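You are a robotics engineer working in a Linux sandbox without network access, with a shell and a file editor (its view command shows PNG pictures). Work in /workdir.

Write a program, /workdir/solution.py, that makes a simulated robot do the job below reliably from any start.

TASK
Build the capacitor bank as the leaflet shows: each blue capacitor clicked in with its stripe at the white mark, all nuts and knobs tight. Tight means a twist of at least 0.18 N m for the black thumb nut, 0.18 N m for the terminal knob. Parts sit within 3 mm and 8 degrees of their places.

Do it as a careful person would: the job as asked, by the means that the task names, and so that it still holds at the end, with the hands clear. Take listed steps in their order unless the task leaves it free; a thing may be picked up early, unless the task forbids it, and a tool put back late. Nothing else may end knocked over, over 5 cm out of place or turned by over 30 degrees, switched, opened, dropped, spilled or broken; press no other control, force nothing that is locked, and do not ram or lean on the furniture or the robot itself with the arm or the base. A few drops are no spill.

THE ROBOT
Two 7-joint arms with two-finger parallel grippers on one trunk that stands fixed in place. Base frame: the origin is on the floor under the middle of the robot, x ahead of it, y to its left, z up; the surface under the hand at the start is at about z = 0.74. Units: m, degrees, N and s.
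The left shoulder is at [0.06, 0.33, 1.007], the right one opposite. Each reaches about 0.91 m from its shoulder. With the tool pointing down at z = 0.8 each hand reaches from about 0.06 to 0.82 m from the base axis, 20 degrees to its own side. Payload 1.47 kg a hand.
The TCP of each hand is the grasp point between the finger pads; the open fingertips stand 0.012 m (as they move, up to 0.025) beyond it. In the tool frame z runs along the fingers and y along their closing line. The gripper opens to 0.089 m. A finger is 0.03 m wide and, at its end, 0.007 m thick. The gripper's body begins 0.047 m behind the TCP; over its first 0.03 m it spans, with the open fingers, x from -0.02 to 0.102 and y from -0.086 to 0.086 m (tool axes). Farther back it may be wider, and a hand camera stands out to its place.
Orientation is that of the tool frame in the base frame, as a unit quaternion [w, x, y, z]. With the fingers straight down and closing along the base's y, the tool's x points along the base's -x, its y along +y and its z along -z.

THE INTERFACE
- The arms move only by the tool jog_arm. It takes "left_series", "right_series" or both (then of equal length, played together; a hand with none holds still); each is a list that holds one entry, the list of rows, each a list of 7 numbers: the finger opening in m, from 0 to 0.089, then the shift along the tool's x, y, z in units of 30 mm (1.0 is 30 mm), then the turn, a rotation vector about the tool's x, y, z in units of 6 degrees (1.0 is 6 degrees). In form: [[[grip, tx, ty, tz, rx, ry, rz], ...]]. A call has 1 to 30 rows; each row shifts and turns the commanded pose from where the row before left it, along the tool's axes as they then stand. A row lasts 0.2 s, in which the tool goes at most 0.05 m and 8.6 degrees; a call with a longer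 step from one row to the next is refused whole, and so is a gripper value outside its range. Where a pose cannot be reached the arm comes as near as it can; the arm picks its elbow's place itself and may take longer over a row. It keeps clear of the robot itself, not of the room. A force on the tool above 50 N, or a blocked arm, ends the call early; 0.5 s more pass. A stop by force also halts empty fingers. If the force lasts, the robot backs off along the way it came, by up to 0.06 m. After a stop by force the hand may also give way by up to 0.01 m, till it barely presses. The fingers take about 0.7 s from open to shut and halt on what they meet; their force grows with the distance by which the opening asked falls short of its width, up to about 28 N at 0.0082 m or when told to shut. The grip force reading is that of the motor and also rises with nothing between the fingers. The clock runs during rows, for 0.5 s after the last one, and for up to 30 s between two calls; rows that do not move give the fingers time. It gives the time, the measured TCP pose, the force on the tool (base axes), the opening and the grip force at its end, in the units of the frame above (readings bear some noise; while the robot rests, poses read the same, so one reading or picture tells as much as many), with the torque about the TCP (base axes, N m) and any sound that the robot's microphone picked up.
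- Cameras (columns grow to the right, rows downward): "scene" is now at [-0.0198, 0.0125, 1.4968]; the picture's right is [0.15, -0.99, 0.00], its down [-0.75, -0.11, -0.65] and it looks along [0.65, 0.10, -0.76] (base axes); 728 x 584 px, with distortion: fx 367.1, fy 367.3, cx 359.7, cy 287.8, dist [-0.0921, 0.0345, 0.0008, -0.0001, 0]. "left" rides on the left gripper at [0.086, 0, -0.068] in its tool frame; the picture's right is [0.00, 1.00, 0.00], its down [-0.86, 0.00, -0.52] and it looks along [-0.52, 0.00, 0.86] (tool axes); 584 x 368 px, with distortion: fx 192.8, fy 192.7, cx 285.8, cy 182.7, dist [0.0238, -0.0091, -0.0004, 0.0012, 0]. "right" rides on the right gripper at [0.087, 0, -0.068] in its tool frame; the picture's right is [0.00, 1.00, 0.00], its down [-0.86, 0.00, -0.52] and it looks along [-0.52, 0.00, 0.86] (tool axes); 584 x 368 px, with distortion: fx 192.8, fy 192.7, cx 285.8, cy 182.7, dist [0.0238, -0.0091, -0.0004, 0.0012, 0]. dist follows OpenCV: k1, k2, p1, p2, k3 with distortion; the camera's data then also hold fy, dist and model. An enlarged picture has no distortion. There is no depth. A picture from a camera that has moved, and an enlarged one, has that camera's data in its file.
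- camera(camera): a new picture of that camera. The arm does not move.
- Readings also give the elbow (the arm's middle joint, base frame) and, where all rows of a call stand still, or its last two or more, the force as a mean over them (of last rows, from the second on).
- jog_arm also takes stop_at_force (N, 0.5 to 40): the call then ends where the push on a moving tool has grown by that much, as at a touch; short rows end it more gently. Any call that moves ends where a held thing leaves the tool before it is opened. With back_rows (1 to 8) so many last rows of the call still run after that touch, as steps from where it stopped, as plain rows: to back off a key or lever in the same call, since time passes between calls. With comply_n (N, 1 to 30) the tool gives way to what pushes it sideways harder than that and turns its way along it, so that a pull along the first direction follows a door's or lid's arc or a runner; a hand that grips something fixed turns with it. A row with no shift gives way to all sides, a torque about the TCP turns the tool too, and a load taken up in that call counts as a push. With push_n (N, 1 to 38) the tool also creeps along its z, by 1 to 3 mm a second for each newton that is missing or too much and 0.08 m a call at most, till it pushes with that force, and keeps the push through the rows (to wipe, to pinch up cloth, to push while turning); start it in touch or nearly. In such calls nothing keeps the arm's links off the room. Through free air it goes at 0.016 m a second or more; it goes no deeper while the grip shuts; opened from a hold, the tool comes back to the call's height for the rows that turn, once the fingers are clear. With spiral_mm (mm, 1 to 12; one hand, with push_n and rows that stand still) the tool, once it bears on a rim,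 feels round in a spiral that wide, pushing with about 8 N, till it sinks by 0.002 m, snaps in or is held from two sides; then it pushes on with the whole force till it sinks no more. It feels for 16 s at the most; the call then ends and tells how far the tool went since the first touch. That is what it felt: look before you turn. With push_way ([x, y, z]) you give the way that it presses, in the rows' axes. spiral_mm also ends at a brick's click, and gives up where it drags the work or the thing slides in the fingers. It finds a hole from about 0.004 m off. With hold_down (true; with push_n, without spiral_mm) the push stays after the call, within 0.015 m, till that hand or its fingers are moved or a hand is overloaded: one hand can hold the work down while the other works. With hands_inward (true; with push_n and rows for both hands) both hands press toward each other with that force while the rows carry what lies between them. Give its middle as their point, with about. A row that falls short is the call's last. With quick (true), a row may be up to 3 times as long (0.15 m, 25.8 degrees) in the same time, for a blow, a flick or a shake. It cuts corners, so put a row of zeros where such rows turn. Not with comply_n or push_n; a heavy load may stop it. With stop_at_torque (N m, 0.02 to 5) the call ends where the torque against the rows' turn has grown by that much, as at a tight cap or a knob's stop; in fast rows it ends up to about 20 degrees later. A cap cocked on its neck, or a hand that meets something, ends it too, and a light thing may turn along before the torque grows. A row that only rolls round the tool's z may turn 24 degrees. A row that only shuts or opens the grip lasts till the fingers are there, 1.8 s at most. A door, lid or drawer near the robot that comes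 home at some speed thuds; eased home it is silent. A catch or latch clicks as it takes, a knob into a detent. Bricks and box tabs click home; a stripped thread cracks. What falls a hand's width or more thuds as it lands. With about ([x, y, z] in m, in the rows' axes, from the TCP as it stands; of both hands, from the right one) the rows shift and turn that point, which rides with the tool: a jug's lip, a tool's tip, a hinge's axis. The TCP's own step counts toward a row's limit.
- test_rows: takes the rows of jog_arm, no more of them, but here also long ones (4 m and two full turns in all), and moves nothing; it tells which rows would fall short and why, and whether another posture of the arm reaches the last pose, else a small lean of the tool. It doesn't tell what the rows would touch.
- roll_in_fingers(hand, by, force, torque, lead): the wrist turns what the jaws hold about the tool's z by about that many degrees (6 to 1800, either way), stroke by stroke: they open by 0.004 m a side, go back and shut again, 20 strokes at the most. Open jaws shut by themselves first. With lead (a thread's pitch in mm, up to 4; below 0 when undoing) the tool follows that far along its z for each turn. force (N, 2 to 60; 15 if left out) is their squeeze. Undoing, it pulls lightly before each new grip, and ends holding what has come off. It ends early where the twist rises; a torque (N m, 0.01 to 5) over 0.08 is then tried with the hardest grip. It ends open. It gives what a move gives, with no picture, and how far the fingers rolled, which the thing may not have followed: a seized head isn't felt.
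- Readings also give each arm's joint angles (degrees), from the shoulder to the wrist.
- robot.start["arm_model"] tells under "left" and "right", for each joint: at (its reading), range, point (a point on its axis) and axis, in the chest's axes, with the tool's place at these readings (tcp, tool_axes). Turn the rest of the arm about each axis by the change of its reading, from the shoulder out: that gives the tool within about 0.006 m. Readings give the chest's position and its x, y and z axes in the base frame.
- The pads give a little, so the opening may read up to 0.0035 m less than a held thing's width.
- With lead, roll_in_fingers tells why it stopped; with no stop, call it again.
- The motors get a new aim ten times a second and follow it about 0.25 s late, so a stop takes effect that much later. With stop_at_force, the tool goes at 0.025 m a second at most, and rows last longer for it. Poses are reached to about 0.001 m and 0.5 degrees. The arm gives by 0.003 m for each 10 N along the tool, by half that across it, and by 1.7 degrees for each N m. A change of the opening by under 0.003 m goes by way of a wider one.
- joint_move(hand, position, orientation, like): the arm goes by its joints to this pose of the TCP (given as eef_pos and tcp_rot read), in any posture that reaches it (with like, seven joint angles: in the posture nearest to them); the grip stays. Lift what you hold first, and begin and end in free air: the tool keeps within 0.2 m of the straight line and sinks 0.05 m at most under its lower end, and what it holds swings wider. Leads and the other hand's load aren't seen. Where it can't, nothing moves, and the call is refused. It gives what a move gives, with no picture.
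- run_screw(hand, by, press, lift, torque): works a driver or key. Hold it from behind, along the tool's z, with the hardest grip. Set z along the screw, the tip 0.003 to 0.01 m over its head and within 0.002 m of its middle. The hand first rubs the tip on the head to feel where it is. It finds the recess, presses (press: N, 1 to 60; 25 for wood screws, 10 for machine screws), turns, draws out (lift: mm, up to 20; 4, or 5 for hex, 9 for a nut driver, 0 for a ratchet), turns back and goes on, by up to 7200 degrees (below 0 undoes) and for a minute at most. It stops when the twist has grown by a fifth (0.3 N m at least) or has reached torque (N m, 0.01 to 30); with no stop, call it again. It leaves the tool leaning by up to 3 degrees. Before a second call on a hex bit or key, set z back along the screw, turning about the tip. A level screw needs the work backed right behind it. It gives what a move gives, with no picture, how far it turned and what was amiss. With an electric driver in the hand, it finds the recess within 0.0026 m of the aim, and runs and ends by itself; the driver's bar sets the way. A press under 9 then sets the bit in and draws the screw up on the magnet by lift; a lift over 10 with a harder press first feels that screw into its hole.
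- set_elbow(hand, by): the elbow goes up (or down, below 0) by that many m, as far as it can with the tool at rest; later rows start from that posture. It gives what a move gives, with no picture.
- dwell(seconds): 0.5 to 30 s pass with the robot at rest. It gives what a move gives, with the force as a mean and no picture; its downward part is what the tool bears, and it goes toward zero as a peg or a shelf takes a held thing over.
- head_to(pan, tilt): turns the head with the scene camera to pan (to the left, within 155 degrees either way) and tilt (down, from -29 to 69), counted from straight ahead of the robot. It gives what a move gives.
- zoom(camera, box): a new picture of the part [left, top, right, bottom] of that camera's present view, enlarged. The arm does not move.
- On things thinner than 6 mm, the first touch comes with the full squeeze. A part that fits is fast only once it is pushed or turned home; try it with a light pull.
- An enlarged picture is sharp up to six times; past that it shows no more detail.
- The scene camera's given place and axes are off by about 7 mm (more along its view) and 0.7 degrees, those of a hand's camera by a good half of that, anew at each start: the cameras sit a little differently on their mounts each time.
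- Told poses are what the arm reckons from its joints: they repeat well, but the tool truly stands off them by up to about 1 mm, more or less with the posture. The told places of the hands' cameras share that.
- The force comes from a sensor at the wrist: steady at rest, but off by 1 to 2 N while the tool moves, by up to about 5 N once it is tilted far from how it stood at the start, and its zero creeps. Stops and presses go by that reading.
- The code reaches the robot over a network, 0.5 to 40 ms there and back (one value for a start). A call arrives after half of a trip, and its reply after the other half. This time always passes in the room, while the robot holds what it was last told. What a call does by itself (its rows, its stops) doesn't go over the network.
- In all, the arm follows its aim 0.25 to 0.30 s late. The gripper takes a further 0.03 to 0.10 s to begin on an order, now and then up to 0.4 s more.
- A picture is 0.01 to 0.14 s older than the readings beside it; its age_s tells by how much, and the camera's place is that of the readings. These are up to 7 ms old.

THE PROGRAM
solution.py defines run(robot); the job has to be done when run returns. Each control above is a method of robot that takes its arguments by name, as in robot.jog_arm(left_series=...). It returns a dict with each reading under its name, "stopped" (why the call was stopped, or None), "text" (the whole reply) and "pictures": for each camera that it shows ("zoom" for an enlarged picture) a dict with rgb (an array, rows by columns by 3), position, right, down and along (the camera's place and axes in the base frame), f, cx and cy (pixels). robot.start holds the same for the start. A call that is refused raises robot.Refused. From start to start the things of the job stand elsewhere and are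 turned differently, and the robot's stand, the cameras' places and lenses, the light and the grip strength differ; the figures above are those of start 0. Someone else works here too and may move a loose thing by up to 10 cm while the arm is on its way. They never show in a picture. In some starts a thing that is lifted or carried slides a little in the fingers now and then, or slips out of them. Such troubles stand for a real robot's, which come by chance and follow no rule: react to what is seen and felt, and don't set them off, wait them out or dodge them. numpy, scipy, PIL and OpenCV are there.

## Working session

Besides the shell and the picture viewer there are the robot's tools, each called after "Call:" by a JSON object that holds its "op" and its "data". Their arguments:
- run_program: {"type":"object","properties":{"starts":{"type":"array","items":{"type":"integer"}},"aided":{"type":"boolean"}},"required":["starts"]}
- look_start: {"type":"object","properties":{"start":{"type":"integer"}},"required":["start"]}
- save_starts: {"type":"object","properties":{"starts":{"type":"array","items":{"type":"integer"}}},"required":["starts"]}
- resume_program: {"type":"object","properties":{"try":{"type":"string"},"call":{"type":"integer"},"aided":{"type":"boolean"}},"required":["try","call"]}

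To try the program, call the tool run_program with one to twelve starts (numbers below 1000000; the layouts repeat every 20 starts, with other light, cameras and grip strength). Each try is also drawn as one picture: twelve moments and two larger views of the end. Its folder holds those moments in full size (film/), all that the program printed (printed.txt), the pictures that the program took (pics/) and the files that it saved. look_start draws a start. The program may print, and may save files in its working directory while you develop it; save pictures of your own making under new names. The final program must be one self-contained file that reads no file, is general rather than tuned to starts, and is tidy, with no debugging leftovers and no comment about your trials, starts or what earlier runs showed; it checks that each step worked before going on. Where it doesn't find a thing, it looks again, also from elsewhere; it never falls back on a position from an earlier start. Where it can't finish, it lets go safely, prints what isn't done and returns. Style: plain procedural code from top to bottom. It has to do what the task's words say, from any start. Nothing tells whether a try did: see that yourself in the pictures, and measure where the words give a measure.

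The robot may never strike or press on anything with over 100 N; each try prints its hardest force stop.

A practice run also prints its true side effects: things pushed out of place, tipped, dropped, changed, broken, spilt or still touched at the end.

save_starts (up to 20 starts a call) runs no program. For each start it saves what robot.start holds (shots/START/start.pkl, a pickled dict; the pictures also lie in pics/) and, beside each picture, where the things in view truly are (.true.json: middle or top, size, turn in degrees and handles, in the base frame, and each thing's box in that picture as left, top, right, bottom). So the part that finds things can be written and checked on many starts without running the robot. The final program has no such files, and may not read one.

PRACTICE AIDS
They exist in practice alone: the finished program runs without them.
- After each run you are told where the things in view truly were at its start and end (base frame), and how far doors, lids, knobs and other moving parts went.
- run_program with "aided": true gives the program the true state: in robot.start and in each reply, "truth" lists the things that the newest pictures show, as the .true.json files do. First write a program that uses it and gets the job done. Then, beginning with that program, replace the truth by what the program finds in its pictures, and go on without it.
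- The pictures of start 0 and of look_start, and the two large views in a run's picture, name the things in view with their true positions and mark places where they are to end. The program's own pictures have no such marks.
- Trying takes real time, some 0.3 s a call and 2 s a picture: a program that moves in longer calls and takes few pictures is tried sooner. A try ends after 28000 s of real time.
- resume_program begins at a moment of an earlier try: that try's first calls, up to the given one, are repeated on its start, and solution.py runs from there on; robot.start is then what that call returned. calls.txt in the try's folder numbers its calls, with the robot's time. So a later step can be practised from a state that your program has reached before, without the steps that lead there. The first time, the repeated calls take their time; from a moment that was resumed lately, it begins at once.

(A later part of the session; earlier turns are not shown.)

```bash
cd /workdir/dev; cat src/b_see.py
```

```text
# ---------------------------------------------------------------- pictures

def new_view(rgb, camera, focal, centre, cover=()):
    """A picture with maps of how well it fits each material; cover lists the point sets whose hulls hide the bench."""
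    smooth = cv2.GaussianBlur(rgb.astype(np.float32), (0, 0), 0.7)
    view = {"rgb": smooth, "pose": camera, "f": focal, "centre": np.array(centre, float)}
    view["open"] = 1 - painted(view, cover, 1.5)
    clipped = ramp(smooth, 245, 255) * ramp(smooth.min(2, keepdims=True), 245, 225)
    red, green, blue = cv2.split(smooth + 8 + 40 * clipped)
    r, b, light = np.log(red / green), np.log(blue / green), np.maximum(np.maximum(red, green), blue)
    grey = ramp(r, -0.36, -0.24) * ramp(r, 0.2, 0.1) * ramp(b, -0.24, -0.14) * ramp(b, 0.3, 0.2)
    teal = ramp(r, -0.3, -0.42) * ramp(b, 0.2, 0.1)
    dim = light / np.average(light, weights=teal + 1e-3)
    dark = np.maximum(ramp(dim, 0.62, 0.48) * ramp(r, -0.66, -0.5), ramp(dim, 0.36, 0.26)) * ramp(abs(b), 0.3, 0.2) * ramp(r, 0.3, 0.15)
    shares = {
        "blue": ramp(b, 0.15, 0.3),
        "red": ramp(r, 0.35, 0.6) * ramp(b, -0.4, -0.25),
        "copper": ramp(r, -0.05, 0.1) * ramp(b, -0.1, -0.25),
        "yellow": ramp(r, -0.35, -0.2) * ramp(r, 0.35, 0.2) * ramp(b, -0.14, -0.24),
        "black": dark,
        "grey": grey * ramp(dim, 0.35, 0.48) * ramp(dim, 1.15, 0.95),
        "white": grey * ramp(dim, 0.8, 1.0),
        "green": teal * (1 - dark) * ramp(b, -0.24, -0.34),
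        "teal": teal * (1 - dark) * ramp(b, -0.34, -0.24),
    }
    view["fits"] = np.array([np.max([fit * shares[colour] for colour, fit in looks.items()], axis=0) for looks in LOOKS.values()])
    return view


def ramp(values, zero, one):
    return np.clip((values - zero) / (one - zero), 0, 1)


def project(view, points):
    local = placed(inv(view["pose"]), points)
    depth = np.maximum(local[..., 2], 1)
    return view["f"] * local[..., :2] / depth[..., None] + view["centre"], depth


def in_picture(view, pixels, margin=0):
    height, width = view["rgb"].shape[:2]
    return ((pixels >= margin) & (pixels <= (width - 1 - margin, height - 1 - margin))).all(-1)


def sample(image, pixels):
    pixels = pixels.astype(np.float32)
    return cv2.remap(image, pixels[..., 0], pixels[..., 1], cv2.INTER_LINEAR, borderMode=cv2.BORDER_REPLICATE)


def point_at(view, pixel, height):
    ray = view["pose"][:3, :3] @ np.r_[(np.asarray(pixel) - view["centre"]) / view["f"], 1]
    return view["pose"][:3, 3] + ray * (height - view["pose"][2, 3]) / min(ray[2], -0.05)


def painted(view, hulls, margin):
    """A mask of the pixels that these point sets, grown by the margin, cover."""
    mask = np.zeros(view["rgb"].shape[:2], np.uint8)
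    for points in hulls:
        pixels, depth = project(view, points)
        if depth.min() > 8:
            hull = cv2.convexHull(pixels.round().astype(np.int32))
            cv2.fillConvexPoly(mask, hull, 1)
            cv2.polylines(mask, [hull], True, 1, 1 + round(2 * margin * view["f"] / depth.mean()))
    return mask.astype(np.float32)


def hulls_of(things):
    return [placed(thing["pose"], corners(solid)) for thing in things for solid in SOLIDS[thing["kind"]]]


def render(view, things):
    """For each pixel, the material that these things on the mat would show there, and one over its depth."""
    height, width = view["rgb"].shape[:2]
    materials, nearness = np.full((height, width), MATERIALS.index("mat")), np.zeros((height, width), np.float32)
    xs, ys = ((np.arange(size, dtype=np.float32) - centre) / view["f"] for size, centre in zip((width, height), view["centre"].tolist()))
    for thing in things:
        camera = inv(thing["pose"]) @ view["pose"]
        for solid in SOLIDS[thing["kind"]]:
            pixels, _ = project(view, placed(thing["pose"], corners(solid)))
            (x0, y0), (x1, y1) = np.clip([pixels.min(0), pixels.max(0) + 2], 0, (width, height)).astype(int)
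            normals, offsets = faces(solid)
            gaps = offsets - normals @ camera[:3, 3] + 1e-6
            if x0 < x1 and y0 < y1 and gaps.min() < 0:
                slopes = (normals @ camera[:3, :3] / gaps[:, None]).astype(np.float32)[:, :, None, None]
                planes = slopes[:, 0] * xs[x0:x1] + (slopes[:, 1] * ys[y0:y1, None] + slopes[:, 2])
                entry = planes[gaps < 0].min(0)
                hit = (entry > planes[gaps > 0].max(0)) & (entry > nearness[y0:y1, x0:x1])
                nearness[y0:y1, x0:x1][hit], materials[y0:y1, x0:x1][hit] = entry[hit], MATERIALS.index(solid[3])
    return materials, nearness


GRID_LOW, GRID_SHAPE = np.array([-100, -1100]), (2200, 1400)


def height_map(things, margin=0):
    """The top of these things over each square mm of the bench."""
    heights = np.zeros(GRID_SHAPE, np.int16)
    for points in sorted(hulls_of(things), key=lambda points: points[:, 2].max()):
        hull = cv2.convexHull((points[:, :2] - GRID_LOW).round().astype(np.int32))
        cv2.fillConvexPoly(heights, hull, round(points[:, 2].max()))
        if margin:
            cv2.polylines(heights, [hull], True, round(points[:, 2].max()), 2 * margin)
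    return heights


def height_at(heights, points):
    cells = np.clip((points[..., :2] - GRID_LOW).round().astype(int), 0, np.array(GRID_SHAPE[::-1]) - 1)
    return heights[cells[..., 1], cells[..., 0]]


def in_sight(view, points, heights):
    """Which points are in the picture with nothing before them. Low things like the cups don't count."""
    pixels, _ = project(view, points)
    rays = view["pose"][:3, 3] - points
    path = points[:, None] + (rays / norm(rays, axis=1)[:, None])[:, None] * np.arange(3, 90, 2)[:, None]
    blocked = (height_at(heights, path) > np.maximum(path[..., 2], 25)).any(1)
    return in_picture(view, pixels, 4) & ~blocked & (sample(view["open"], pixels[None])[0] > 0.9)


# ---------------------------------------------------------------- finding things by their colours

def evidence(view, kind, others):
    """What a view says for a thing of this kind, besides the others.

    For each of its materials, "gain" is how much better that fits a pixel than what the others would show
    there, and "scope" how much better it could fit at best.
    """
    materials, nearness = render(view, others)
    scale = view["f"] / max(view["pose"][2, 3], 100)
    slack = np.ones((2 * round(0.6 * scale + 0.5) + 1,) * 2, np.uint8)
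    expected = {MATERIALS[k]: cv2.dilate((materials == k).astype(np.uint8), slack).astype(np.float32)
                for k in np.flatnonzero(np.bincount(materials.ravel()))}
    known = np.max([mask * view["fits"][MATERIALS.index(other)] for other, mask in expected.items()], axis=0)
    gain, scope = np.zeros((2, *view["fits"].shape), np.float32)
    for k in np.unique(SKIN[kind][:, 7].astype(int)):
        colour = next(iter(LOOKS[MATERIALS[k]]))
        better = view["fits"][k] - (0.6 if kind == "leaflet" else known)
        gain[k] = cv2.GaussianBlur(better * view["open"], (0, 0), 0.2 * PITCH[kind] * scale)
        scope[k] = view["open"] * (1 - np.max([mask * LOOKS[other].get(colour, 0) for other, mask in expected.items()], axis=0))
    return {"view": view, "gain": gain, "scope": scope, "nearness": nearness}


def agreement(kind, poses, proofs, layer="gain"):
    """For each pose, the sum of that layer over the pixels that the thing would cover, and their number."""
    points, normals, areas, materials = np.split(SKIN[kind], (3, 6, 7), 1)
    total, covered = np.zeros(len(poses)), np.zeros(len(poses)) + 1e-6
    for proof in proofs:
        view, (height, width) = proof["view"], proof["nearness"].shape
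        seen = (inv(view["pose"]) @ poses).astype(np.float32)
        x, y, depth = np.moveaxis(seen[:, :3, :3] @ points.T.astype(np.float32) + seen[:, :3, 3:], 1, 0)
        camera = -(seen[:, :3, :3] * seen[:, :3, 3:]).sum(1)
        depth = np.maximum(depth, 10)
        weights = np.maximum(camera @ normals.T - (normals * points).sum(1), 0) * areas[:, 0] / (depth * depth * depth)
        columns, rows = (view["f"] * along / depth + centre + 0.5 for along, centre in zip((x, y), view["centre"].tolist()))
        cells = np.clip(rows, 0, height - 1).astype(int) * width + np.clip(columns, 0, width - 1).astype(int)
        shown = (columns > 0) & (columns < width) & (rows > 0) & (rows < height) & ((depth - 3) * proof["nearness"].take(cells) < 1)
        total += (weights * shown * proof[layer].take(cells + materials[:, 0].astype(int) * height * width)).sum(1)
        covered += weights.sum(1)
    return total, covered


def search_pose(kind, seeds, proofs, scatter, on_bench=True, rounds=14):
    """The pose near the seeds that fits the evidence best, and its share of what could agree, less the share of its colour round it.

    The scatter of the trial shifts and turns, in base axes, shrinks from round to round.
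    """
    best = np.array(seeds)
    for k in range(rounds):
        steps = RANDOM.normal(size=(len(best), 240 // len(best) + 12, 6)) * scatter * 0.06 ** (k / (rounds - 1))
        steps[:, 0] = 0
        middles = placed(best, [MIDDLE[kind]])
        trials = motion(steps) @ best[:, None]
        trials[..., :3, 3] += middles + steps[..., :3] - placed(trials, [MIDDLE[kind]])[..., 0, :]
        lowest = placed(trials, CORNERS[kind])[..., 2].min(-1)
        trials[..., 2, 3] -= lowest if on_bench else np.minimum(lowest, 0)
        total = agreement(kind, trials.reshape(-1, 4, 4), proofs)[0].reshape(steps.shape[:2])
        order = np.argsort(-total.max(1))[:max(1, int(len(best) * 0.75))]
        best = trials[order, total.argmax(1)[order]]
    scope, covered = agreement(kind, best[:1], proofs, "scope")
    hulls = hulls_of([{"kind": kind, "pose": best[0]}])
    halos = [proof["gain"][MATERIALS.index(MAIN_MATERIAL[kind])][painted(proof["view"], hulls, 8) > painted(proof["view"], hulls, 3)]
             for proof in proofs]
    return best[0], total.max() / max(scope[0], 0.3 * covered[0]) - (kind in STOCK) * np.maximum(np.concatenate(halos + [[0]]), 0).mean()


def seeds_at(kind, point, upright=True):
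    """Poses of a part about this point: upright ones, or ones on each of its sides."""
    turns = [(0, 0)] if upright else [(0, 0), (180, 0), (90, 0), (-90, 0), (0, 90), (0, -90)]
    yaws = range(0, 360, 30 if upright else 60)
    return [pose(*point, yaw) @ motion([0, 0, 0, *turn, 0]) @ pose(*-MIDDLE[kind]) for turn in turns for yaw in yaws]


def blobs(kind, proofs):
    """The views and middles of the patches of the kind's main material, those of the most fitting size first."""
    main, found = MATERIALS.index(MAIN_MATERIAL[kind]), []
    expected = SKIN[kind][SKIN[kind][:, 7] == main, 6].sum() / 4
    for proof in proofs:
        view = proof["view"]
        _, _, stats, centres = cv2.connectedComponentsWithStats((proof["gain"][main] > 0.35).astype(np.uint8))
        for area, centre in zip(stats[1:, 4], centres[1:]):
            point = point_at(view, centre, 15)
            ratio = area * (project(view, [point])[1][0] / view["f"]) ** 2 / expected
            if ratio > 0.08 and room_to_edge(point) > 8:
                found.append((abs(np.log(ratio)), view, centre))
    return [entry[1:] for entry in sorted(found, key=lambda entry: entry[0])]


# ---------------------------------------------------------------- measuring things by their edges

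def find_edges(view, edges, at, window):
    """For edge samples, the strongest fitting step of colour within the window across each."""
    points, outward = placed(at, edges[:, :3]), edges[:, 3:6] @ at[:3, :3].T
    pixels, depth = project(view, points)
    along = project(view, points + 0.1 * np.cross(at[:3, 2], outward))[0] - pixels
    along /= norm(along, axis=1)[:, None] + 1e-9
    across = along[:, ::-1] * (1, -1)
    across *= np.sign(((project(view, points + 0.1 * outward)[0] - pixels) * across).sum(1))[:, None]
    reach = np.maximum(window * view["f"] / depth, 2)
    pitch = np.maximum(reach / 16, 0.35)
    offsets = np.arange(-20, 21) * pitch[:, None]
    line = pixels[:, None] + offsets[..., None] * across[:, None]
    profile = sum(sample(view["rgb"], line + k * along[:, None]) for k in (-1.5, 0, 1.5)) / 3
    change, offsets, weights = profile[:, :-4] - profile[:, 4:], offsets[:, 2:-2], edges[:, None, 6:9]
    slope = np.where(weights.any(2), (change * weights).sum(2), 0.6 * norm(change, axis=2))
    peak = (slope * np.exp(-0.5 * (offsets / reach[:, None]) ** 2))[:, 1:-1].argmax(1) + 1
    rows = np.arange(len(edges))
    before, top, after = (slope[rows, peak + k] for k in (-1, 0, 1))
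    offset = offsets[rows, peak] + pitch * np.clip(0.5 * (before - after) / np.minimum(before - 2 * top + after, -1e-6), -0.5, 0.5)
    found = (top > 6) & (top >= before) & (top >= after)
    return edges[found, :3], (pixels + offset[:, None] * across)[found], across[found]


def fit_edges(kind, start, views, heights, doubt, axes=np.eye(3), windows=(3, 2, 1, 0.6, 0.5)):
    """Refines a pose, whose shifts and turns in these axes are in doubt by that much.

    Returns the pose, the share of visible edge samples that fit it, and the doubt that remains.
    """
    pivot, change, at = frame(axes, start[:3, 3]), np.zeros(6), start
    for window in windows:
        matches, expected = [], 0
        for view in views:
            points, outward = placed(at, EDGES[kind][:, :3]), EDGES[kind][:, 3:6] @ at[:3, :3].T
            facing = ((view["pose"][:3, 3] - points) * outward).sum(1) * EDGES[kind][:, 9] >= 0
            edges = EDGES[kind][facing & in_sight(view, points, heights)]
            expected += len(edges)
            if len(edges):
                matches.append((view, *find_edges(view, edges, at, window)))
        for _ in range(3):
            normal, slope, fitting = np.diag(1 / np.square(doubt)), -change / np.square(doubt), 0
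            for view, points, targets, across in matches:
                world = placed(at, points)
                pixels, depth = project(view, world)
                inward = -((pixels - view["centre"]) * across).sum(1) / view["f"]
                pull = np.c_[across, inward] @ view["pose"][:3, :3].T @ axes * (view["f"] / depth)[:, None]
                jacobian = np.c_[pull, np.radians(np.cross((world - at[:3, 3]) @ axes, pull))]
                misses = ((targets - pixels) * across).sum(1)
                noise = np.maximum(0.3 * window * view["f"] / depth, 0.45)
                weights = 0.25 / (noise ** 2 + misses ** 2)
                normal += jacobian.T @ (jacobian * weights[:, None])
                slope += jacobian.T @ (misses * weights)
                fitting += (abs(misses) < 2 * noise).sum()
            change = change + np.linalg.solve(normal, slope)
            at = pivot @ motion(change) @ inv(pivot) @ start
    return at, fitting / max(expected, 20), np.sqrt(np.diag(inv(normal)))


def top_of_capacitor(view, at, radii):
    """The colours on circles about a capacitor's top, by radius and by degree from its x."""
    angles = np.radians(np.arange(360))
    points = np.stack([np.outer(radii, np.cos(angles)), np.outer(radii, np.sin(angles)), np.full((len(radii), 360), 50)], -1)
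    return sample(view["rgb"], project(view, placed(at, points))[0])


def turned_to_stripe(view, at):
    """The capacitor's pose turned so that its white sector is at -y, and how clearly that shows."""
    colours = top_of_capacitor(view, at, np.arange(11, 16)).mean(0) + 8
    whiteness = np.log(colours[:, 0] / colours[:, 2])
    sector = np.convolve(np.tile(whiteness, 3), np.ones(45) / 45, "same")[360:720]
    peak = sector.argmax()
    return at @ pose(yaw=peak + 90), sector[peak] - np.roll(sector, -peak)[50:310].max()


def turned_to_cross(view, at):
    """The capacitor's pose turned by the least angle that lays its axes on the cross in its top."""
    shade = top_of_capacitor(view, at, np.arange(2.5, 6.1, 0.5)).sum(2)
    arms = (shade / shade.mean(1)[:, None]).mean(0).reshape(4, 90).mean(0)
    return at @ pose(yaw=(np.convolve(np.tile(arms, 3), np.hanning(13), "same")[90:180].argmin() + 45) % 90 - 45)


def turned_to_label(view, at):
    """The snubber's pose turned so that the longer line of its label is at -y."""
    xs, ys = np.meshgrid(np.arange(-17, 17.1, 0.5), np.arange(-9, 9.1, 0.5))
    shade = sample(view["rgb"], project(view, placed(at, np.stack([xs, ys, np.full(xs.shape, 34)], -1)))[0])[..., 0]
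    ink = 1 - shade / cv2.morphologyEx(shade + 1, cv2.MORPH_CLOSE, np.ones((9, 9)))
    return at @ pose(yaw=180 * ((np.maximum(ink - 0.08, 0) * np.sign(ys) * xs ** 2).sum() > 0))


# ---------------------------------------------------------------- what stands on the bench

THINGS = []
MISSES = []
WORLD = {}


def things_but(*left_out):
    return [thing for thing in THINGS if not any(thing is other for other in left_out)]


def loose(kind=None):
    return [thing for thing in THINGS if thing["kind"] in STOCK and "seat" not in thing and kind in (None, thing["kind"])]


def forget(thing):
    THINGS[:] = things_but(thing)


def give_up(thing):
    """Forgets a part that wasn't where it was seen. What misleads twice in one place is ignored from then on."""
    forget(thing)
    MISSES.append((thing["kind"], middle_of(thing)))


def missing(kind):
    return STOCK[kind] - sum(thing["kind"] == kind for thing in THINGS)


def room_to_edge(point):
    return cv2.pointPolygonTest(WORLD["outline"], (float(point[0]), float(point[1])), True)


def find_bench(view):
    """Notes the outline of the mat, the board and the leaflet. Tells whether the board was there."""
    red, green, _ = cv2.split(view["rgb"] + 8)
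    mask = ((view["fits"][MATERIALS.index("mat")] > 0.55) & (red < 0.64 * green)).astype(np.uint8)
    contours, _ = cv2.findContours(cv2.morphologyEx(mask, cv2.MORPH_OPEN, np.ones((5, 5))), cv2.RETR_EXTERNAL, cv2.CHAIN_APPROX_SIMPLE)
    if not contours:
        return False
    hull = cv2.convexHull(max(contours, key=cv2.contourArea))[:, 0]
    WORLD["outline"] = np.array([point_at(view, pixel, 0)[:2] for pixel in hull], np.float32)
    proofs = [evidence(view, "board", [])]
    fits = [search_pose("board", seeds_at("board", point_at(view, pixel, 14)), proofs, (15, 15, 0, 0, 0, 12))
            for _, pixel in blobs("board", proofs)[:2]]
    at, share = max(fits, key=lambda fit: fit[1], default=(None, 0))
    if share < 0.4:
        return False
    at, _, _ = fit_edges("board", at, [view], height_map([]), (5, 5, 0.01, 0.01, 0.01, 2), windows=(6, 4, 3, 2))
    WORLD["board"] = {"kind": "board", "pose": at}
    seeds = [pose(at[0, 3] + x, at[1, 3] + y, 0, -90) for x in (250, 300, 350, 400) for y in range(-240, 241, 80)]
    at, share = search_pose("leaflet", seeds, [evidence(view, "leaflet", [WORLD["board"]])], (30, 30, 0, 0, 0, 8), rounds=24)
    THINGS[:] = [WORLD["board"]] + [{"kind": "leaflet", "pose": at}] * bool(share > 0.3)
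    return True


def on_mat(thing):
    return corners_of(thing)[:, 2].min() < 1.5


def over_board(point, margin=2):
    return bool((abs(placed(inv(WORLD["board"]["pose"]), [point])[0, :2]) < (116 + margin, 96 + margin)).all())


def recheck(view, radius=np.inf):
    """Follows the parts on the mat that this view shows within the radius. Forgets those that are gone, and tells whether any is."""
    count = len(THINGS)
    for thing in filter(on_mat, loose()):
        kind, at = thing["kind"], thing["pose"]
        if norm(middle_of(thing)[:2] - view["pose"][:2, 3]) > radius or not in_picture(view, project(view, corners_of(thing))[0]).all():
            continue
        proofs = [evidence(view, kind, things_but(thing))]
        if np.divide(*agreement(kind, at[None], proofs, "scope"))[0] > 0.55:
            found, share = search_pose(kind, [at], proofs, (3, 3, 0, 0, 0, 4), rounds=8)
            if share < 0.3:
                forget(thing)
            elif share > 0.6:
                thing["pose"] = found
    return len(THINGS) < count


def discover(views, radius=np.inf):
    """Adds the missing parts that these views show within the radius, at rough poses.

    Once a part has slipped, what shows in line with the board may lie on it, and takes two views.
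    """
    for upright, least in ((True, 0.7), (True, 0.5), (False, 0.4)):
        for kind in STOCK:
            while missing(kind) > 0:
                proofs, fits = [evidence(view, kind, THINGS) for view in views], []
                for view, pixel in blobs(kind, proofs):
                    point = point_at(view, pixel, MIDDLE[kind][2])
                    over = [place for place in (point_at(view, pixel, height) for height in (30, 55, 85))
                            if WORLD["slipped"] and over_board(place, 5)]
                    if (len(fits) > 2 + len(views) or norm(point[:2] - view["pose"][:2, 3]) > radius
                            or over and (upright or len(views) < 2)):
                        continue
                    if upright:
                        fit = search_pose(kind, seeds_at(kind, point), proofs, (10, 10, 0, 0, 0, 15))
                    else:
                        seeds = sum((seeds_at(kind, place, False) for place in [point, *over]), [])
                        fit = search_pose(kind, seeds, proofs, (8, 8, 6, 15, 15, 15), not over, 18)
                    middle = placed(fit[0], [MIDDLE[kind]])[0]
                    mirage = sum(kind == other and norm(middle - place) < 15 for other, place in MISSES) > 1
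                    if not mirage and (over or not over_board(middle)):
                        fits.append(fit)
                        if fit[1] > 0.8:
                            break
                at, share = max(fits, key=lambda fit: fit[1], default=(None, 0))
                if share < least:
                    break
                THINGS.append({"kind": kind, "pose": at})


def mosaic(tiles):
    """One picture from enlarged parts of the same view, with its focal length and centre."""
    focal = min(tile["f"] for tile in tiles)
    spans = np.array([[(np.array(corner) - (tile["cx"], tile["cy"])) / tile["f"] * focal
                       for corner in ((0, 0), tile["rgb"].shape[1::-1])] for tile in tiles])
    centre = -spans[:, 0].min(0)
    size = (spans[:, 1].max(0) + centre).astype(int)
    rgb = np.zeros((size[1], size[0], 3), np.uint8)
    for tile, span in zip(tiles, spans):
        warp = np.c_[np.eye(2) * focal / tile["f"], span[0] + centre]
        cv2.warpAffine(np.ascontiguousarray(tile["rgb"]), warp, tuple(size), rgb, borderMode=cv2.BORDER_TRANSPARENT)
    return rgb, focal, centre
```

```bash
cd /workdir/dev; cat src/c_move.py src/d_look.py
```

```text
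# ---------------------------------------------------------------- moving the arms

ARMS = {hand: {"grip": 89.0, "held": None, "exact": False, "parked": False} for hand in SHOULDER}
PARK = {"left": tool_pose((200, 720, 280), 70), "right": tool_pose((200, -720, 280), -70)}
OVER_ALL = 92


class Setback(Exception):
    """A step went wrong, and what is on the bench has to be looked at again."""


def call(control, **arguments):
    reply = getattr(WORLD["robot"], control)(**arguments)
    WORLD["readings"].update(reply)
    WORLD["heard"] += re.findall("snap|pop", str(reply.get("heard")))
    return reply


def told(hand):
    w, x, y, z = WORLD["readings"][hand + "_tcp_rot"]
    return frame(Rotation.from_quat([x, y, z, w]).as_matrix(), np.array(WORLD["readings"][hand + "_eef_pos"]) * 1000 - BENCH)


def opening(hand):
    return WORLD["readings"][hand + "_gripper_width"] * 1000


def raised(at, height):
    return pose(z=height) @ at


def wrist_of(hand, tools):
    """How far out the wrist is against the arm's length, and the angle of the last joint."""
    wrist = tools[..., :3, 3] - 247 * tools[..., :3, 2] - SHOULDER[hand]
    radius = norm(wrist[..., :2], axis=-1)
    forearm = np.stack([wrist[..., 0], wrist[..., 1], -0.27 * radius], -1)
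    hinge = np.cross(tools[..., :3, 2], forearm)
    turn = np.degrees(np.arctan2(-(tools[..., :3, 0] * hinge).sum(-1), (tools[..., :3, 1] * hinge).sum(-1)))
    return np.where(radius > 190, np.hypot(radius - 76, wrist[..., 2]) - 630, np.inf), turn


def reachable(hand, tools, lift=0, spare=0):
    """Whether the hand gets to these tool poses, and to the same ones lifted."""
    beyond, turn = wrist_of(hand, tools)
    return (np.maximum(beyond, wrist_of(hand, raised(tools, lift))[0]) < -spare) & (abs(turn) < 158)


@functools.cache
def hand_points(width, pitch):
    """Points on the hand's surface and along its rims, in the tool frame."""
    solids = hand_solids(width)
    points = [skin(solids[:2] + solids[3:], 2 * pitch)[:, :3], skin(solids[2:3], 25)[:, :3]]
    for outline, z0, z1, _ in solids:
        for start, end in zip(outline, np.roll(outline, -1, 0)):
            rim = np.linspace(start, end, int(norm(end - start) / pitch) + 1, endpoint=False)
            points += [np.c_[rim, np.full(len(rim), z)] for z in (z0, z1)]
    return np.vstack(points)


def headroom(tools, points, heights):
    """The least height of these tool points over what is under them."""
    world = placed(tools, points)
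    return (world[..., 2] - height_at(heights, world)).min(-1)


def rows_to(start, path, grip, pace):
    rows = []
    for goal in path:
        whole = step_of(inv(start) @ goal)
        count = int(max(norm(whole[:3]) / pace, norm(whole[3:]) / 8.4)) + 1
        shares = motion(np.outer(np.arange(count + 1) / count, whole))
        for before, after in zip(shares, shares[1:]):
            step = step_of(inv(before) @ after)
            rows.append([float(value) for value in (grip / 1000, *step[:3] / 30, *step[3:] / 6)])
        start = goal
    return rows


def glide(hand, path, grip=None, pace=48, **options):
    """Moves the tool through these poses and tells why it stopped, if it did."""
    arm = ARMS[hand]
    arm["grip"], arm["parked"] = arm["grip"] if grip is None else float(np.clip(grip, 0, 89)), False
    rows, arm["aim"] = rows_to(arm["aim"], path, arm["grip"], pace), path[-1]
    for first in range(0, len(rows), 30):
        stopped = call("jog_arm", **{hand + "_series": [rows[first:first + 30]]}, **options)["stopped"]
        if stopped:
            break
    if stopped or "push_n" in options:
        arm["aim"], arm["exact"] = told(hand), False
    held = arm["held"]
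    if held and ("left the tool" in (stopped or "") or opening(hand) < 0.45 * held["width"]):
        arm["held"], WORLD["lost at"], WORLD["slipped"] = None, told(hand)[:3, 3], True
        raise Setback(f"the {held['kind']} slipped out")
    return stopped


def elbow_drift(hand):
    """How far the joints are from the posture with the elbow upright."""
    joints, tool = np.array(WORLD["readings"][hand + "_joint angles"]), told(hand)
    upright = -np.sign(SHOULDER[hand][1]) * direction(tool[:3, 3] - 247 * tool[:3, 2] - SHOULDER[hand])
    return np.array([joints[0] - upright, 0, joints[2], 0, 0, 0, 0])


def settle(hand):
    """In free air, makes the arm's own aim the same as the one noted here, and brings an empty arm's elbow upright."""
    arm = ARMS[hand]
    x, y, z, w = Rotation.from_matrix(arm["aim"][:3, :3]).as_quat()
    for _ in range(5):
        drift = elbow_drift(hand) * (not arm["held"] and lean_of(arm["aim"]) > 145)
        like = WORLD["readings"][hand + "_joint angles"] - np.clip(drift, -30, 30)
        call("joint_move", hand=hand, position=((arm["aim"][:3, 3] + BENCH) / 1000).tolist(),
             orientation=[float(value) for value in (w, x, y, z)], like=like.tolist())
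        if not 15 < abs(elbow_drift(hand)).max() < abs(drift).max():
            break
    arm["exact"] = True


def home_in(hand, goal):
    """Goes to a pose close by, then takes out the sideways error that the arm still tells."""
    glide(hand, [goal])
    miss = (goal - told(hand))[:2, 3]
    if 0.35 < norm(miss) < 4:
        glide(hand, [pose(*miss) @ goal])
    return pose(*(ARMS[hand]["aim"] - goal)[:2, 3])


def route(hand, start, goal, points, heights, carrying=False):
    """Poses from over start to over goal that keep the tool's points above the heights, or None.

    A carried part goes round things rather than over them, and keeps away from the bench's edges.
    """
    leans = [step_of(inv(tool_pose((0, 0, 0), heading_of(end))) @ end)[3:] for end in (start, goal)]
    turn, (first, last) = wrap(heading_of(goal) - heading_of(start)), (start[:2, 3], goal[:2, 3])
    joint = WORLD["readings"][hand + "_joint angles"][6] * np.sign(SHOULDER[hand][1])
    vias = [(1 - pull) * (first + last) / 2 + pull * SHOULDER[hand][:2] for pull in (0, 0.2, 0.4)]
    vias += [last + 110 * pose(yaw=angle)[:2, 0] for angle in range(0, 360, 30) if carrying and norm(last - first) > 80]
    best = np.inf, None
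    for via, spin, timing in itertools.product(vias, (turn, turn - np.copysign(360, turn)), range(4)):
        share = norm(via - first) / (norm(via - first) + norm(last - via) + 1e-6)
        keys = [[(*via, share)], [(*first, 1), (*via, 1)], [(*via, 0), (*via, 1)], [(*via, 0), (*last, 0)]][timing]
        keys = np.array([(*first, 0), *keys, (*last, 1)])
        swing = np.hypot(spin, norm(leans[1] - leans[0])) * 5.7
        lengths = np.maximum(norm(np.diff(keys[:, :2], axis=0), axis=1), swing * np.diff(keys[:, 2])) + 1e-6
        if lengths.sum() > best[0]:
            continue
        along = np.cumsum([0] + [length / (4 * count) for length in lengths for count in [int(length / 44) + 1] for _ in range(4 * count)])
        x, y, share = (np.interp(along, np.r_[0, lengths.cumsum()], keys[:, k]) for k in range(3))
        zero = np.zeros((len(along), 3))
        tools = (motion(np.c_[x, y, zero, heading_of(start) + spin * share]) @ tool_pose((0, 0, 0), 0)
                 @ motion(np.c_[zero, leans[0] + np.outer(share, leans[1] - leans[0])]))
        turns = np.unwrap(wrist_of(hand, raised(tools, start[2, 3]))[1], period=360)
        turns += 360 * round((joint - turns[0]) / 360) * (abs(turns[0]) > 160)
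        if abs(turns).max() > max(166, abs(turns[0]) + 3):
            continue
        need = -headroom(tools, points, heights)
        end = max(need[-1], goal[2, 3])
        need = np.where(abs(along[:, None] - along) < 30, need, -np.inf).max(1)
        need[0], need[-1] = max(need[0], start[2, 3]), max(need[-1], end)
        need = np.minimum(np.maximum.accumulate(need), np.maximum.accumulate(need[::-1])[::-1])
        z = tools[:, 2, 3] = (need - (1 if carrying else 0.4) * abs(along[:, None] - along)).max(1)
        cost = along[-1] + 4 * (z.max() - max(start[2, 3], goal[2, 3]))
        if carrying:
            danger = (z - start[2, 3]) / 30 + np.maximum(90 - np.array([room_to_edge(spot) for spot in zip(x, y)]), 0) / 6
            cost += danger[1:] @ np.diff(along)
        if cost < best[0] and wrist_of(hand, tools)[0].max() < max(4, wrist_of(hand, start)[0]):
            best = cost, [*tools[::4], raised(goal, end - goal[2, 3])]
    return best[1]


def way_to(hand, start, goal, held=None, grip=89, others=THINGS):
    """An empty hand goes over everything; a held part is carried as low as is safe."""
    heights = height_map(others, 9)
    if held:
        points = np.vstack([hand_points(round(held["width"]), 12), placed(held["grasp"], SKIN[held["kind"]][:, :3])])
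        return route(hand, start, goal, points, heights + 21, True)
    return route(hand, start, goal, hand_points(round(grip), 12), np.maximum(heights + 12, OVER_ALL))


def with_halts(start, path):
    """The path with halts at its corners, which the lagging arm would cut."""
    out, before = [], np.zeros(3)
    for at in path:
        move = (at - start)[:3, 3]
        if norm(move) > 3:
            out += [start] * 2 * bool(move @ before < 0.6 * norm(move) * norm(before))
            before = move
        if not np.allclose(at, start, atol=0.01):
            out, start = out + [at], at
    return out + [path[-1]] * (not out)


def rise(hand):
    """Lifts an empty hand straight out from among the things."""
    arm = ARMS[hand]
    lift = OVER_ALL - placed(arm["aim"], hand_points(round(arm["grip"]), 12))[:, 2].min()
    if lift > 1:
        glide(hand, [raised(arm["aim"], lift)])
    if not arm["exact"]:
        settle(hand)


def travel(hand, goal, grip=89):
    """Takes the hand to the goal, or to the lowest free place straight above it."""
    arm = ARMS[hand]
    if not arm["held"]:
        for other in ARMS:
            if other != hand and goal is not PARK[hand]:
                park(other)
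        rise(hand)
    path = way_to(hand, arm["aim"], goal, arm["held"], grip)
    if path is None:
        raise Setback(f"the {hand} hand has no free way")
    stopped = glide(hand, with_halts(arm["aim"], path), None if arm["held"] else grip)
    miss = step_of(inv(arm["aim"]) @ told(hand))
    if stopped or norm(miss[:3]) > 12 or norm(miss[3:]) > 4:
        arm["aim"], arm["exact"] = told(hand), False
        raise Setback(f"the {hand} hand did not get through: {stopped}")
    if not arm["exact"] or norm(miss[:3]) > 2.5 or norm(miss[3:]) > 1.2 or (not arm["held"] and abs(elbow_drift(hand)).max() > 15):
        settle(hand)


def park(hand):
    if not ARMS[hand]["parked"]:
        travel(hand, PARK[hand])
        ARMS[hand]["parked"] = True


def arm_agrees(hand, goals):
    """Asks the arm whether it can go on through these poses, by way of the ones between."""
    start, rows = ARMS[hand]["aim"], []
    for goal in goals:
        path = route(hand, start, goal, np.zeros((1, 3)), np.zeros(GRID_SHAPE, np.int16))
        if path is None:
            return False
        for at in path[3:-1:3] + path[-1:]:
            step, start = step_of(inv(start) @ at), at
            rows.append([float(value) for value in (0.08, *step[:3] / 30, *step[3:] / 6)])
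    try:
        return not any("fall short" in key for key in call("test_rows", **{hand + "_series": [rows]}))
    except WORLD["robot"].Refused:
        return False


# ---------------------------------------------------------------- looking

LENS = {}


def camera_of(picture):
    axes = np.column_stack([picture[axis] for axis in ("right", "down", "along")])
    return frame(axes, np.array(picture["position"]) * 1000 - BENCH)


def hand_view(hand):
    lens = LENS[hand]
    return {"pose": told(hand) @ lens["mount"] @ lens["fix"], "f": lens["f"], "centre": lens["centre"]}


def look(hand, points=None, margin=8):
    """A view from a hand's camera, enlarged about these points if any are given."""
    size, held = LENS[hand]["size"], ARMS[hand]["held"]
    middle, half = size / 2, size / 2
    if points is not None:
        pixels, depth = project(hand_view(hand), points)
        half = size * np.clip(((np.ptp(pixels, axis=0) / 2 + margin * LENS[hand]["f"] / depth.min()) / size).max(), 0.1, 0.5)
        middle = np.clip((pixels.min(0) + pixels.max(0)) / 2, half, size - half)
    picture = call("zoom", camera=hand, box=[int(value) for value in (*(middle - half), *(middle + half))])["pictures"]["zoom"]
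    cover = [placed(told(hand), corners(solid)) for solid in hand_solids(opening(hand))[3:]]
    cover.append(placed(told(hand), corners(block(-22, 25, -86, 86, -62, -47, "black"))))
    if held:
        cover += hulls_of([{"kind": held["kind"], "pose": told(hand) @ held["grasp"]}])
    return new_view(picture["rgb"], camera_of(picture) @ LENS[hand]["fix"], picture["f"], (picture["cx"], picture["cy"]), cover)


def scene_view():
    for hand in ARMS:
        park(hand)
    width, height = LENS["scene"]["size"]
    boxes = [[int(left * width), int(0.2 * height), int((left + 0.51) * width), int(0.71 * height)] for left in (0, 0.49)]
    tiles = [call("zoom", camera="scene", box=box)["pictures"]["zoom"] for box in boxes]
    rgb, focal, centre = mosaic(tiles)
    return new_view(rgb, camera_of(tiles[0]) @ LENS["scene"]["fix"], focal, centre)


def nearest_hand(point):
    return min(ARMS, key=lambda hand: norm(point[:2] - SHOULDER[hand][:2]) + 120 * ARMS[hand]["parked"])


def bearing(hand, point):
    return direction(point - SHOULDER[hand])


def go_and_face(hand, point, heading=None, distance=195):
    """Takes the hand to where its camera sees the point from that far, as near that heading as it can."""
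    heading = heading_of(ARMS[hand]["aim"]) if heading is None else heading
    options = []
    for turn, tilt, off_axis in itertools.product(range(-180, 180, 20), (0, 20, 40, -20), (25, 5, -8)):
        sight = distance * np.array([-np.sin(np.radians(off_axis)), 0, np.cos(np.radians(off_axis))])
        tool = tool_pose(point, heading + turn, tilt) @ pose(*-(LENS[hand]["mount"][:3, 3] + sight))
        options.append((abs(turn) + 1.2 * abs(tilt) + 25 - off_axis, raised(tool, max(0, OVER_ALL + 20 - tool[2, 3]))))
    heights = height_map(THINGS, 20)
    for _, tool in sorted(options, key=lambda option: option[0]):
        if reachable(hand, tool, 10) and headroom(tool, hand_points(89, 12), heights) > 12:
            return travel(hand, tool)
    raise Setback(f"the {hand} camera can't get to see that place")


def set_board(at):
    WORLD["board"]["pose"] = pose(*at[:2, 3], 0, direction(at[:2, 0]))
    for thing in THINGS:
        if "seat" in thing:
            thing["pose"] = WORLD["board"]["pose"] @ thing["seat"]


def board_seeds():
    return [pose(x, y) @ WORLD["board"]["pose"] for x, y in itertools.product(range(-100, 101, 50), repeat=2)]


def sight_board(view, search=True):
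    """Measures the board anew, and tells whether this view showed it."""
    board = WORLD["board"]
    at, share, doubt = fit_edges("board", board["pose"], [view], height_map(THINGS), (3, 3, 0.7, 0.1, 0.1, 1.5))
    if share < 0.4 and search:
        proofs, before = [evidence(view, "board", loose())], board["pose"]
        set_board(search_pose("board", board_seeds(), proofs, (25, 25, 0, 0, 0, 8), rounds=18)[0])
        if sight_board(view, False):
            return True
        set_board(before)
    if share < 0.4 or doubt[:2].max() > 1:
        return False
    set_board(at)
    return True


def calibrate():
    """Finds how the hand cameras sit on their mounts, from views of the board all round."""
    board, sightings = WORLD["board"], []
    for hand in ARMS:
        for turn, aside in ((-135, 95), (-45, -95), (45, 95), (135, -95)):
            heading = bearing(hand, board["pose"][:3, 3]) + turn
            go_and_face(hand, placed(pose(*board["pose"][:2, 3], 20, heading), [(0, aside, 0)])[0], heading, 235)
            view = look(hand)
            rough, _ = search_pose("board", [board["pose"]] * 4, [evidence(view, "board", [])], (15, 15, 0, 0, 0, 3))
            heights = height_map([{"kind": "board", "pose": rough}])
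            at, share, _ = fit_edges("board", rough, [view], heights, (5, 5, 8, 1, 1, 2), windows=(5, 3, 2, 1, 0.6, 0.5))
            if share > 0.45:
                sightings.append((hand, view, at))
                set_board(at)
    if any(sum(seen == hand for seen, _, _ in sightings) < 2 for hand in ARMS):
        raise Setback("a hand camera did not find the board")
    marks = EDGES["board"][::12, :3]

    def misses(values):
        fixes = dict(zip(ARMS, motion(values[3:].reshape(2, 6))))
        truly = placed(pose(values[0], values[1], 0, values[2]), marks)
        out = [(project(dict(view, pose=view["pose"] @ fixes[hand]), truly)[0] - project(view, placed(at, marks))[0]).ravel()
               for hand, view, at in sightings]
        return np.concatenate(out + [values[3:] / np.tile([5, 5, 5, 0.5, 0.5, 0.5], 2)])

    first = np.r_[board["pose"][:2, 3], direction(board["pose"][:2, 0]), np.zeros(12)]
    solved = least_squares(misses, first, loss="soft_l1")
    if np.percentile(abs(solved.fun), 90) > 1.5:
        raise Setback("the views of the board do not agree")
    set_board(pose(solved.x[0], solved.x[1], 0, solved.x[2]))
    for hand, fix in zip(ARMS, motion(solved.x[3:].reshape(2, 6))):
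        LENS[hand]["fix"] = LENS[hand]["fix"] @ fix


def get_bearings():
    """Finds everything on the bench and sets the cameras right by the board."""
    for pan, tilt in ((0, 52), (0, 42), (20, 52), (-20, 52)):
        call("head_to", pan=pan, tilt=tilt)
        view = scene_view()
        if find_bench(view):
            break
    else:
        raise Setback("the board is not in sight")
    seen, _, _ = fit_edges("board", WORLD["board"]["pose"], [view], height_map(THINGS), (5, 5, 8, 0.6, 0.6, 2), windows=(5, 3, 2, 2))
    calibrate()
    measured = WORLD["board"]["pose"]
    correction = inv(view["pose"]) @ measured @ inv(seen) @ view["pose"]
    if norm(correction[:3, 3]) < 40:
        LENS["scene"]["fix"] = LENS["scene"]["fix"] @ correction
    view = scene_view()
    find_bench(view)
    if norm((WORLD["board"]["pose"] - measured)[:2, 3]) < 10:
        set_board(measured)
    discover([view])
    recheck(view)


def survey():
    """Looks over the whole bench for what has moved or is missing."""
    view, board = scene_view(), WORLD["board"]
    at, share = search_pose("board", board_seeds(), [evidence(view, "board", loose())], (25, 25, 0, 0, 0, 10), rounds=18)
    if share > 0.3 and norm((at - board["pose"])[:2, 3]) > 12:
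        set_board(at)
    recheck(view)
    discover([view])


def all_there():
    return not any(missing(kind) for kind in STOCK)


def look_round(point, turns):
    """Looks for missing parts about this point, from one side after the other."""
    hand, views = nearest_hand(point), []
    for turn in sorted(turns, key=lambda turn: abs(turn - wrap(heading_of(ARMS[hand]["aim"]) - bearing(hand, point)))):
        if not all_there() and room_to_edge(point) > 0:
            with contextlib.suppress(Setback):
                go_and_face(hand, point, bearing(hand, point) + turn, 215)
                views.append(look(hand))
                sight_board(views[-1], over_board(point, 60))
                recheck(views[-1], 280)
                discover(views, 280)


def search_bench(thorough):
    """Looks for missing parts: where one was lost, from the head, then all round the board and over the bench."""
    if "lost at" in WORLD:
        point = np.r_[WORLD.pop("lost at")[:2], 20]
        look_round(point, (-120, 0, 120) if over_board(point, 60) else (0,))
    if not all_there():
        survey()
    for point in placed(WORLD["board"]["pose"], [(-70, 0, 20), (70, 0, 20)]):
        look_round(point, (-135, -45, 45, 135))
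    if thorough:
        for y, x in itertools.product(range(-500, 501, 200), (350, 550, 750)):
            look_round(np.array([x, y, 0.0]), (0,))


def measure_upright(hand, thing, view):
    """Measures a part that should stand upright on the mat, and tells whether it does."""
    kind, others = thing["kind"], things_but(thing)
    proofs = [evidence(view, kind, others)]
    at, share = search_pose(kind, [thing["pose"]] * 3, proofs, (3, 3, 0, 0, 0, 60 if kind == "capacitor" else 4))
    if share < 0.5 or (kind in THREADED and search_pose(kind, [turned_about(kind, at, 180, 0)], proofs, (2, 2, 0, 0, 0, 0))[1] > share):
        return False
    at, share, _ = fit_edges(kind, at, [view], height_map(others), (3, 3, 0.01, 0.01, 0.01, 0.01 if kind in ROUND else 3),
                             windows=(2 + SIZE[kind] / 20, 3, 2, 1, 0.6, 0.6))
    thing["pose"] = pose(*at[:2, 3], 0, direction(at[:2, 0]))
    return share > 0.35 and (kind != "capacitor" or read_stripe(hand, thing, view))


def read_stripe(hand, thing, view):
    """Finds a capacitor's turn by the white sector on its top, from other sides too if the top glares."""
    for turn in (None, 0, 110, -110):
        if turn is not None:
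            go_and_face(hand, middle_of(thing), bearing(hand, middle_of(thing)) + turn)
            view = look(hand, corners_of(thing))
        at = fit_edges("capacitor", thing["pose"], [view], height_map(things_but(thing)), (1, 1, 0.01, 0.01, 0.01, 0.01))[0]
        at, contrast = turned_to_stripe(view, at)
        if contrast > 0.15:
            thing["pose"] = turned_to_cross(view, at)
            return True
    return False


def measure_anyhow(hand, thing, view):
    """Measures a part that may lie in any way and on anything, from three sides. Tells whether it is there."""
    kind, others, views = thing["kind"], things_but(thing), [view]
    for turn in (110, -110):
        point, axis = middle_of(thing), thing["pose"][:3, 2]
        start = wrap(direction(views[0]["pose"][:2, 3] - point[:2]) - bearing(hand, point))
        endwise = kind == "capacitor" and abs(axis[2]) < 0.5 and not over_board(point)
        go_and_face(hand, point, direction(turn * axis) + 15 if endwise else bearing(hand, point) + np.clip(wrap(start + turn), -150, 150))
        views.append(look(hand, corners_of(thing), 30))
        proofs = [evidence(view, kind, others) for view in views]
        at, _ = search_pose(kind, [thing["pose"]] * 4 + seeds_at(kind, point, False), proofs, (8, 8, 12, 15, 15, 15), False, 20)
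        thing["pose"] = turned_about(kind, at, 180 * (at[:3, 2] @ axis < 0), 0)
    at, share = max((search_pose(kind, [turned_about(kind, at, flip, yaw) for yaw in range(0, 360, 45)], proofs, (2, 2, 2, 6, 6, 8), False, 18)
                     for flip in (0, 180)), key=lambda fit: agreement(kind, fit[0][None], proofs)[0])
    if placed(at, CORNERS[kind])[:, 2].min() < 2.5:
        at, share = search_pose(kind, [at], proofs, (1, 1, 0, 3, 3, 3))
    if kind == "strap" and lean_of(at) > 90:
        at = turned_about(kind, at, 180, 0)
    if lean_of(at) < 15:
        fine, fitting, _ = fit_edges(kind, at, views, height_map(others), (2, 2, 2, 4, 4, 0.01 if kind in ROUND else 3))
        at = fine if fitting > 0.3 else at
    thing["pose"] = pose(*at[:2, 3], 0, direction(at[:2, 0])) if at[2, 3] < 2.5 and lean_of(at) < 4 else at
    if kind == "capacitor" and lean_of(at) < 15 and share > 0.3:
        read_stripe(hand, thing, views[-1])
    return share > 0.3


def inspect(hand, thing, heading=None):
    """Goes over a loose part and measures it. Tells whether it is still there."""
    go_and_face(hand, middle_of(thing), heading)
    view = look(hand)
    sight_board(view, False)
    if recheck(view, 280):
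        discover([view], 280)
    if any(other is thing for other in THINGS):
        view = look(hand, corners_of(thing), 20)
        if lean_of(thing["pose"]) < 10 and on_mat(thing) and measure_upright(hand, thing, view) or measure_anyhow(hand, thing, view):
            if thing["kind"] == "snubber" and lean_of(thing["pose"]) < 10:
                thing["pose"] = turned_to_label(view, thing["pose"])
            return True
        give_up(thing)
    return False


def measure_held(hand, least_slide):
    """Measures how the held part sits in the fingers, and tells whether it could. A smaller slide than the least counts as none."""
    held, tool = ARMS[hand]["held"], told(hand)
    kind, at = held["kind"], told(hand) @ held["grasp"]
    view = look(hand, np.vstack([placed(raised(at, slide), CORNERS[kind]) for slide in (0, -12)]), 3)
    view["open"][:] = 1
    doubt = np.array([1.5, 1, 3, 0.2, 1.5, 0.01 if kind in ROUND else 1.5])
    flat, best = np.zeros(GRID_SHAPE, np.int16), (None, 0, None)
    for pitch, slide in itertools.product((0, 5, -5), (0, 3, 6, 9, 12, 15, 18, -3)):
        start = tool @ motion([0, 0, slide, 0, pitch, 0]) @ held["grasp"]
        best = max(best, fit_edges(kind, start, [view], flat, doubt, tool[:3, :3], (2, 1, 0.6, 0.6)), key=lambda fit: fit[1])
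        if best[1] > 0.75 or (slide == -3 and best[1] > 0.5):
            break
    if best[1] < 0.35:
        return False
    found, middle = best[0], placed(best[0], [MIDDLE[kind]])[0]
    slide, ray = (middle - placed(at, [MIDDLE[kind]])[0]) @ tool[:3, 2], middle - view["pose"][:3, 3]
    if abs(slide) < least_slide:
        found = pose(*-ray * slide / (ray @ tool[:3, 2])) @ found
    held["grasp"] = inv(tool) @ (turned_to_cross(view, found) if kind == "capacitor" else found)
    return True
```

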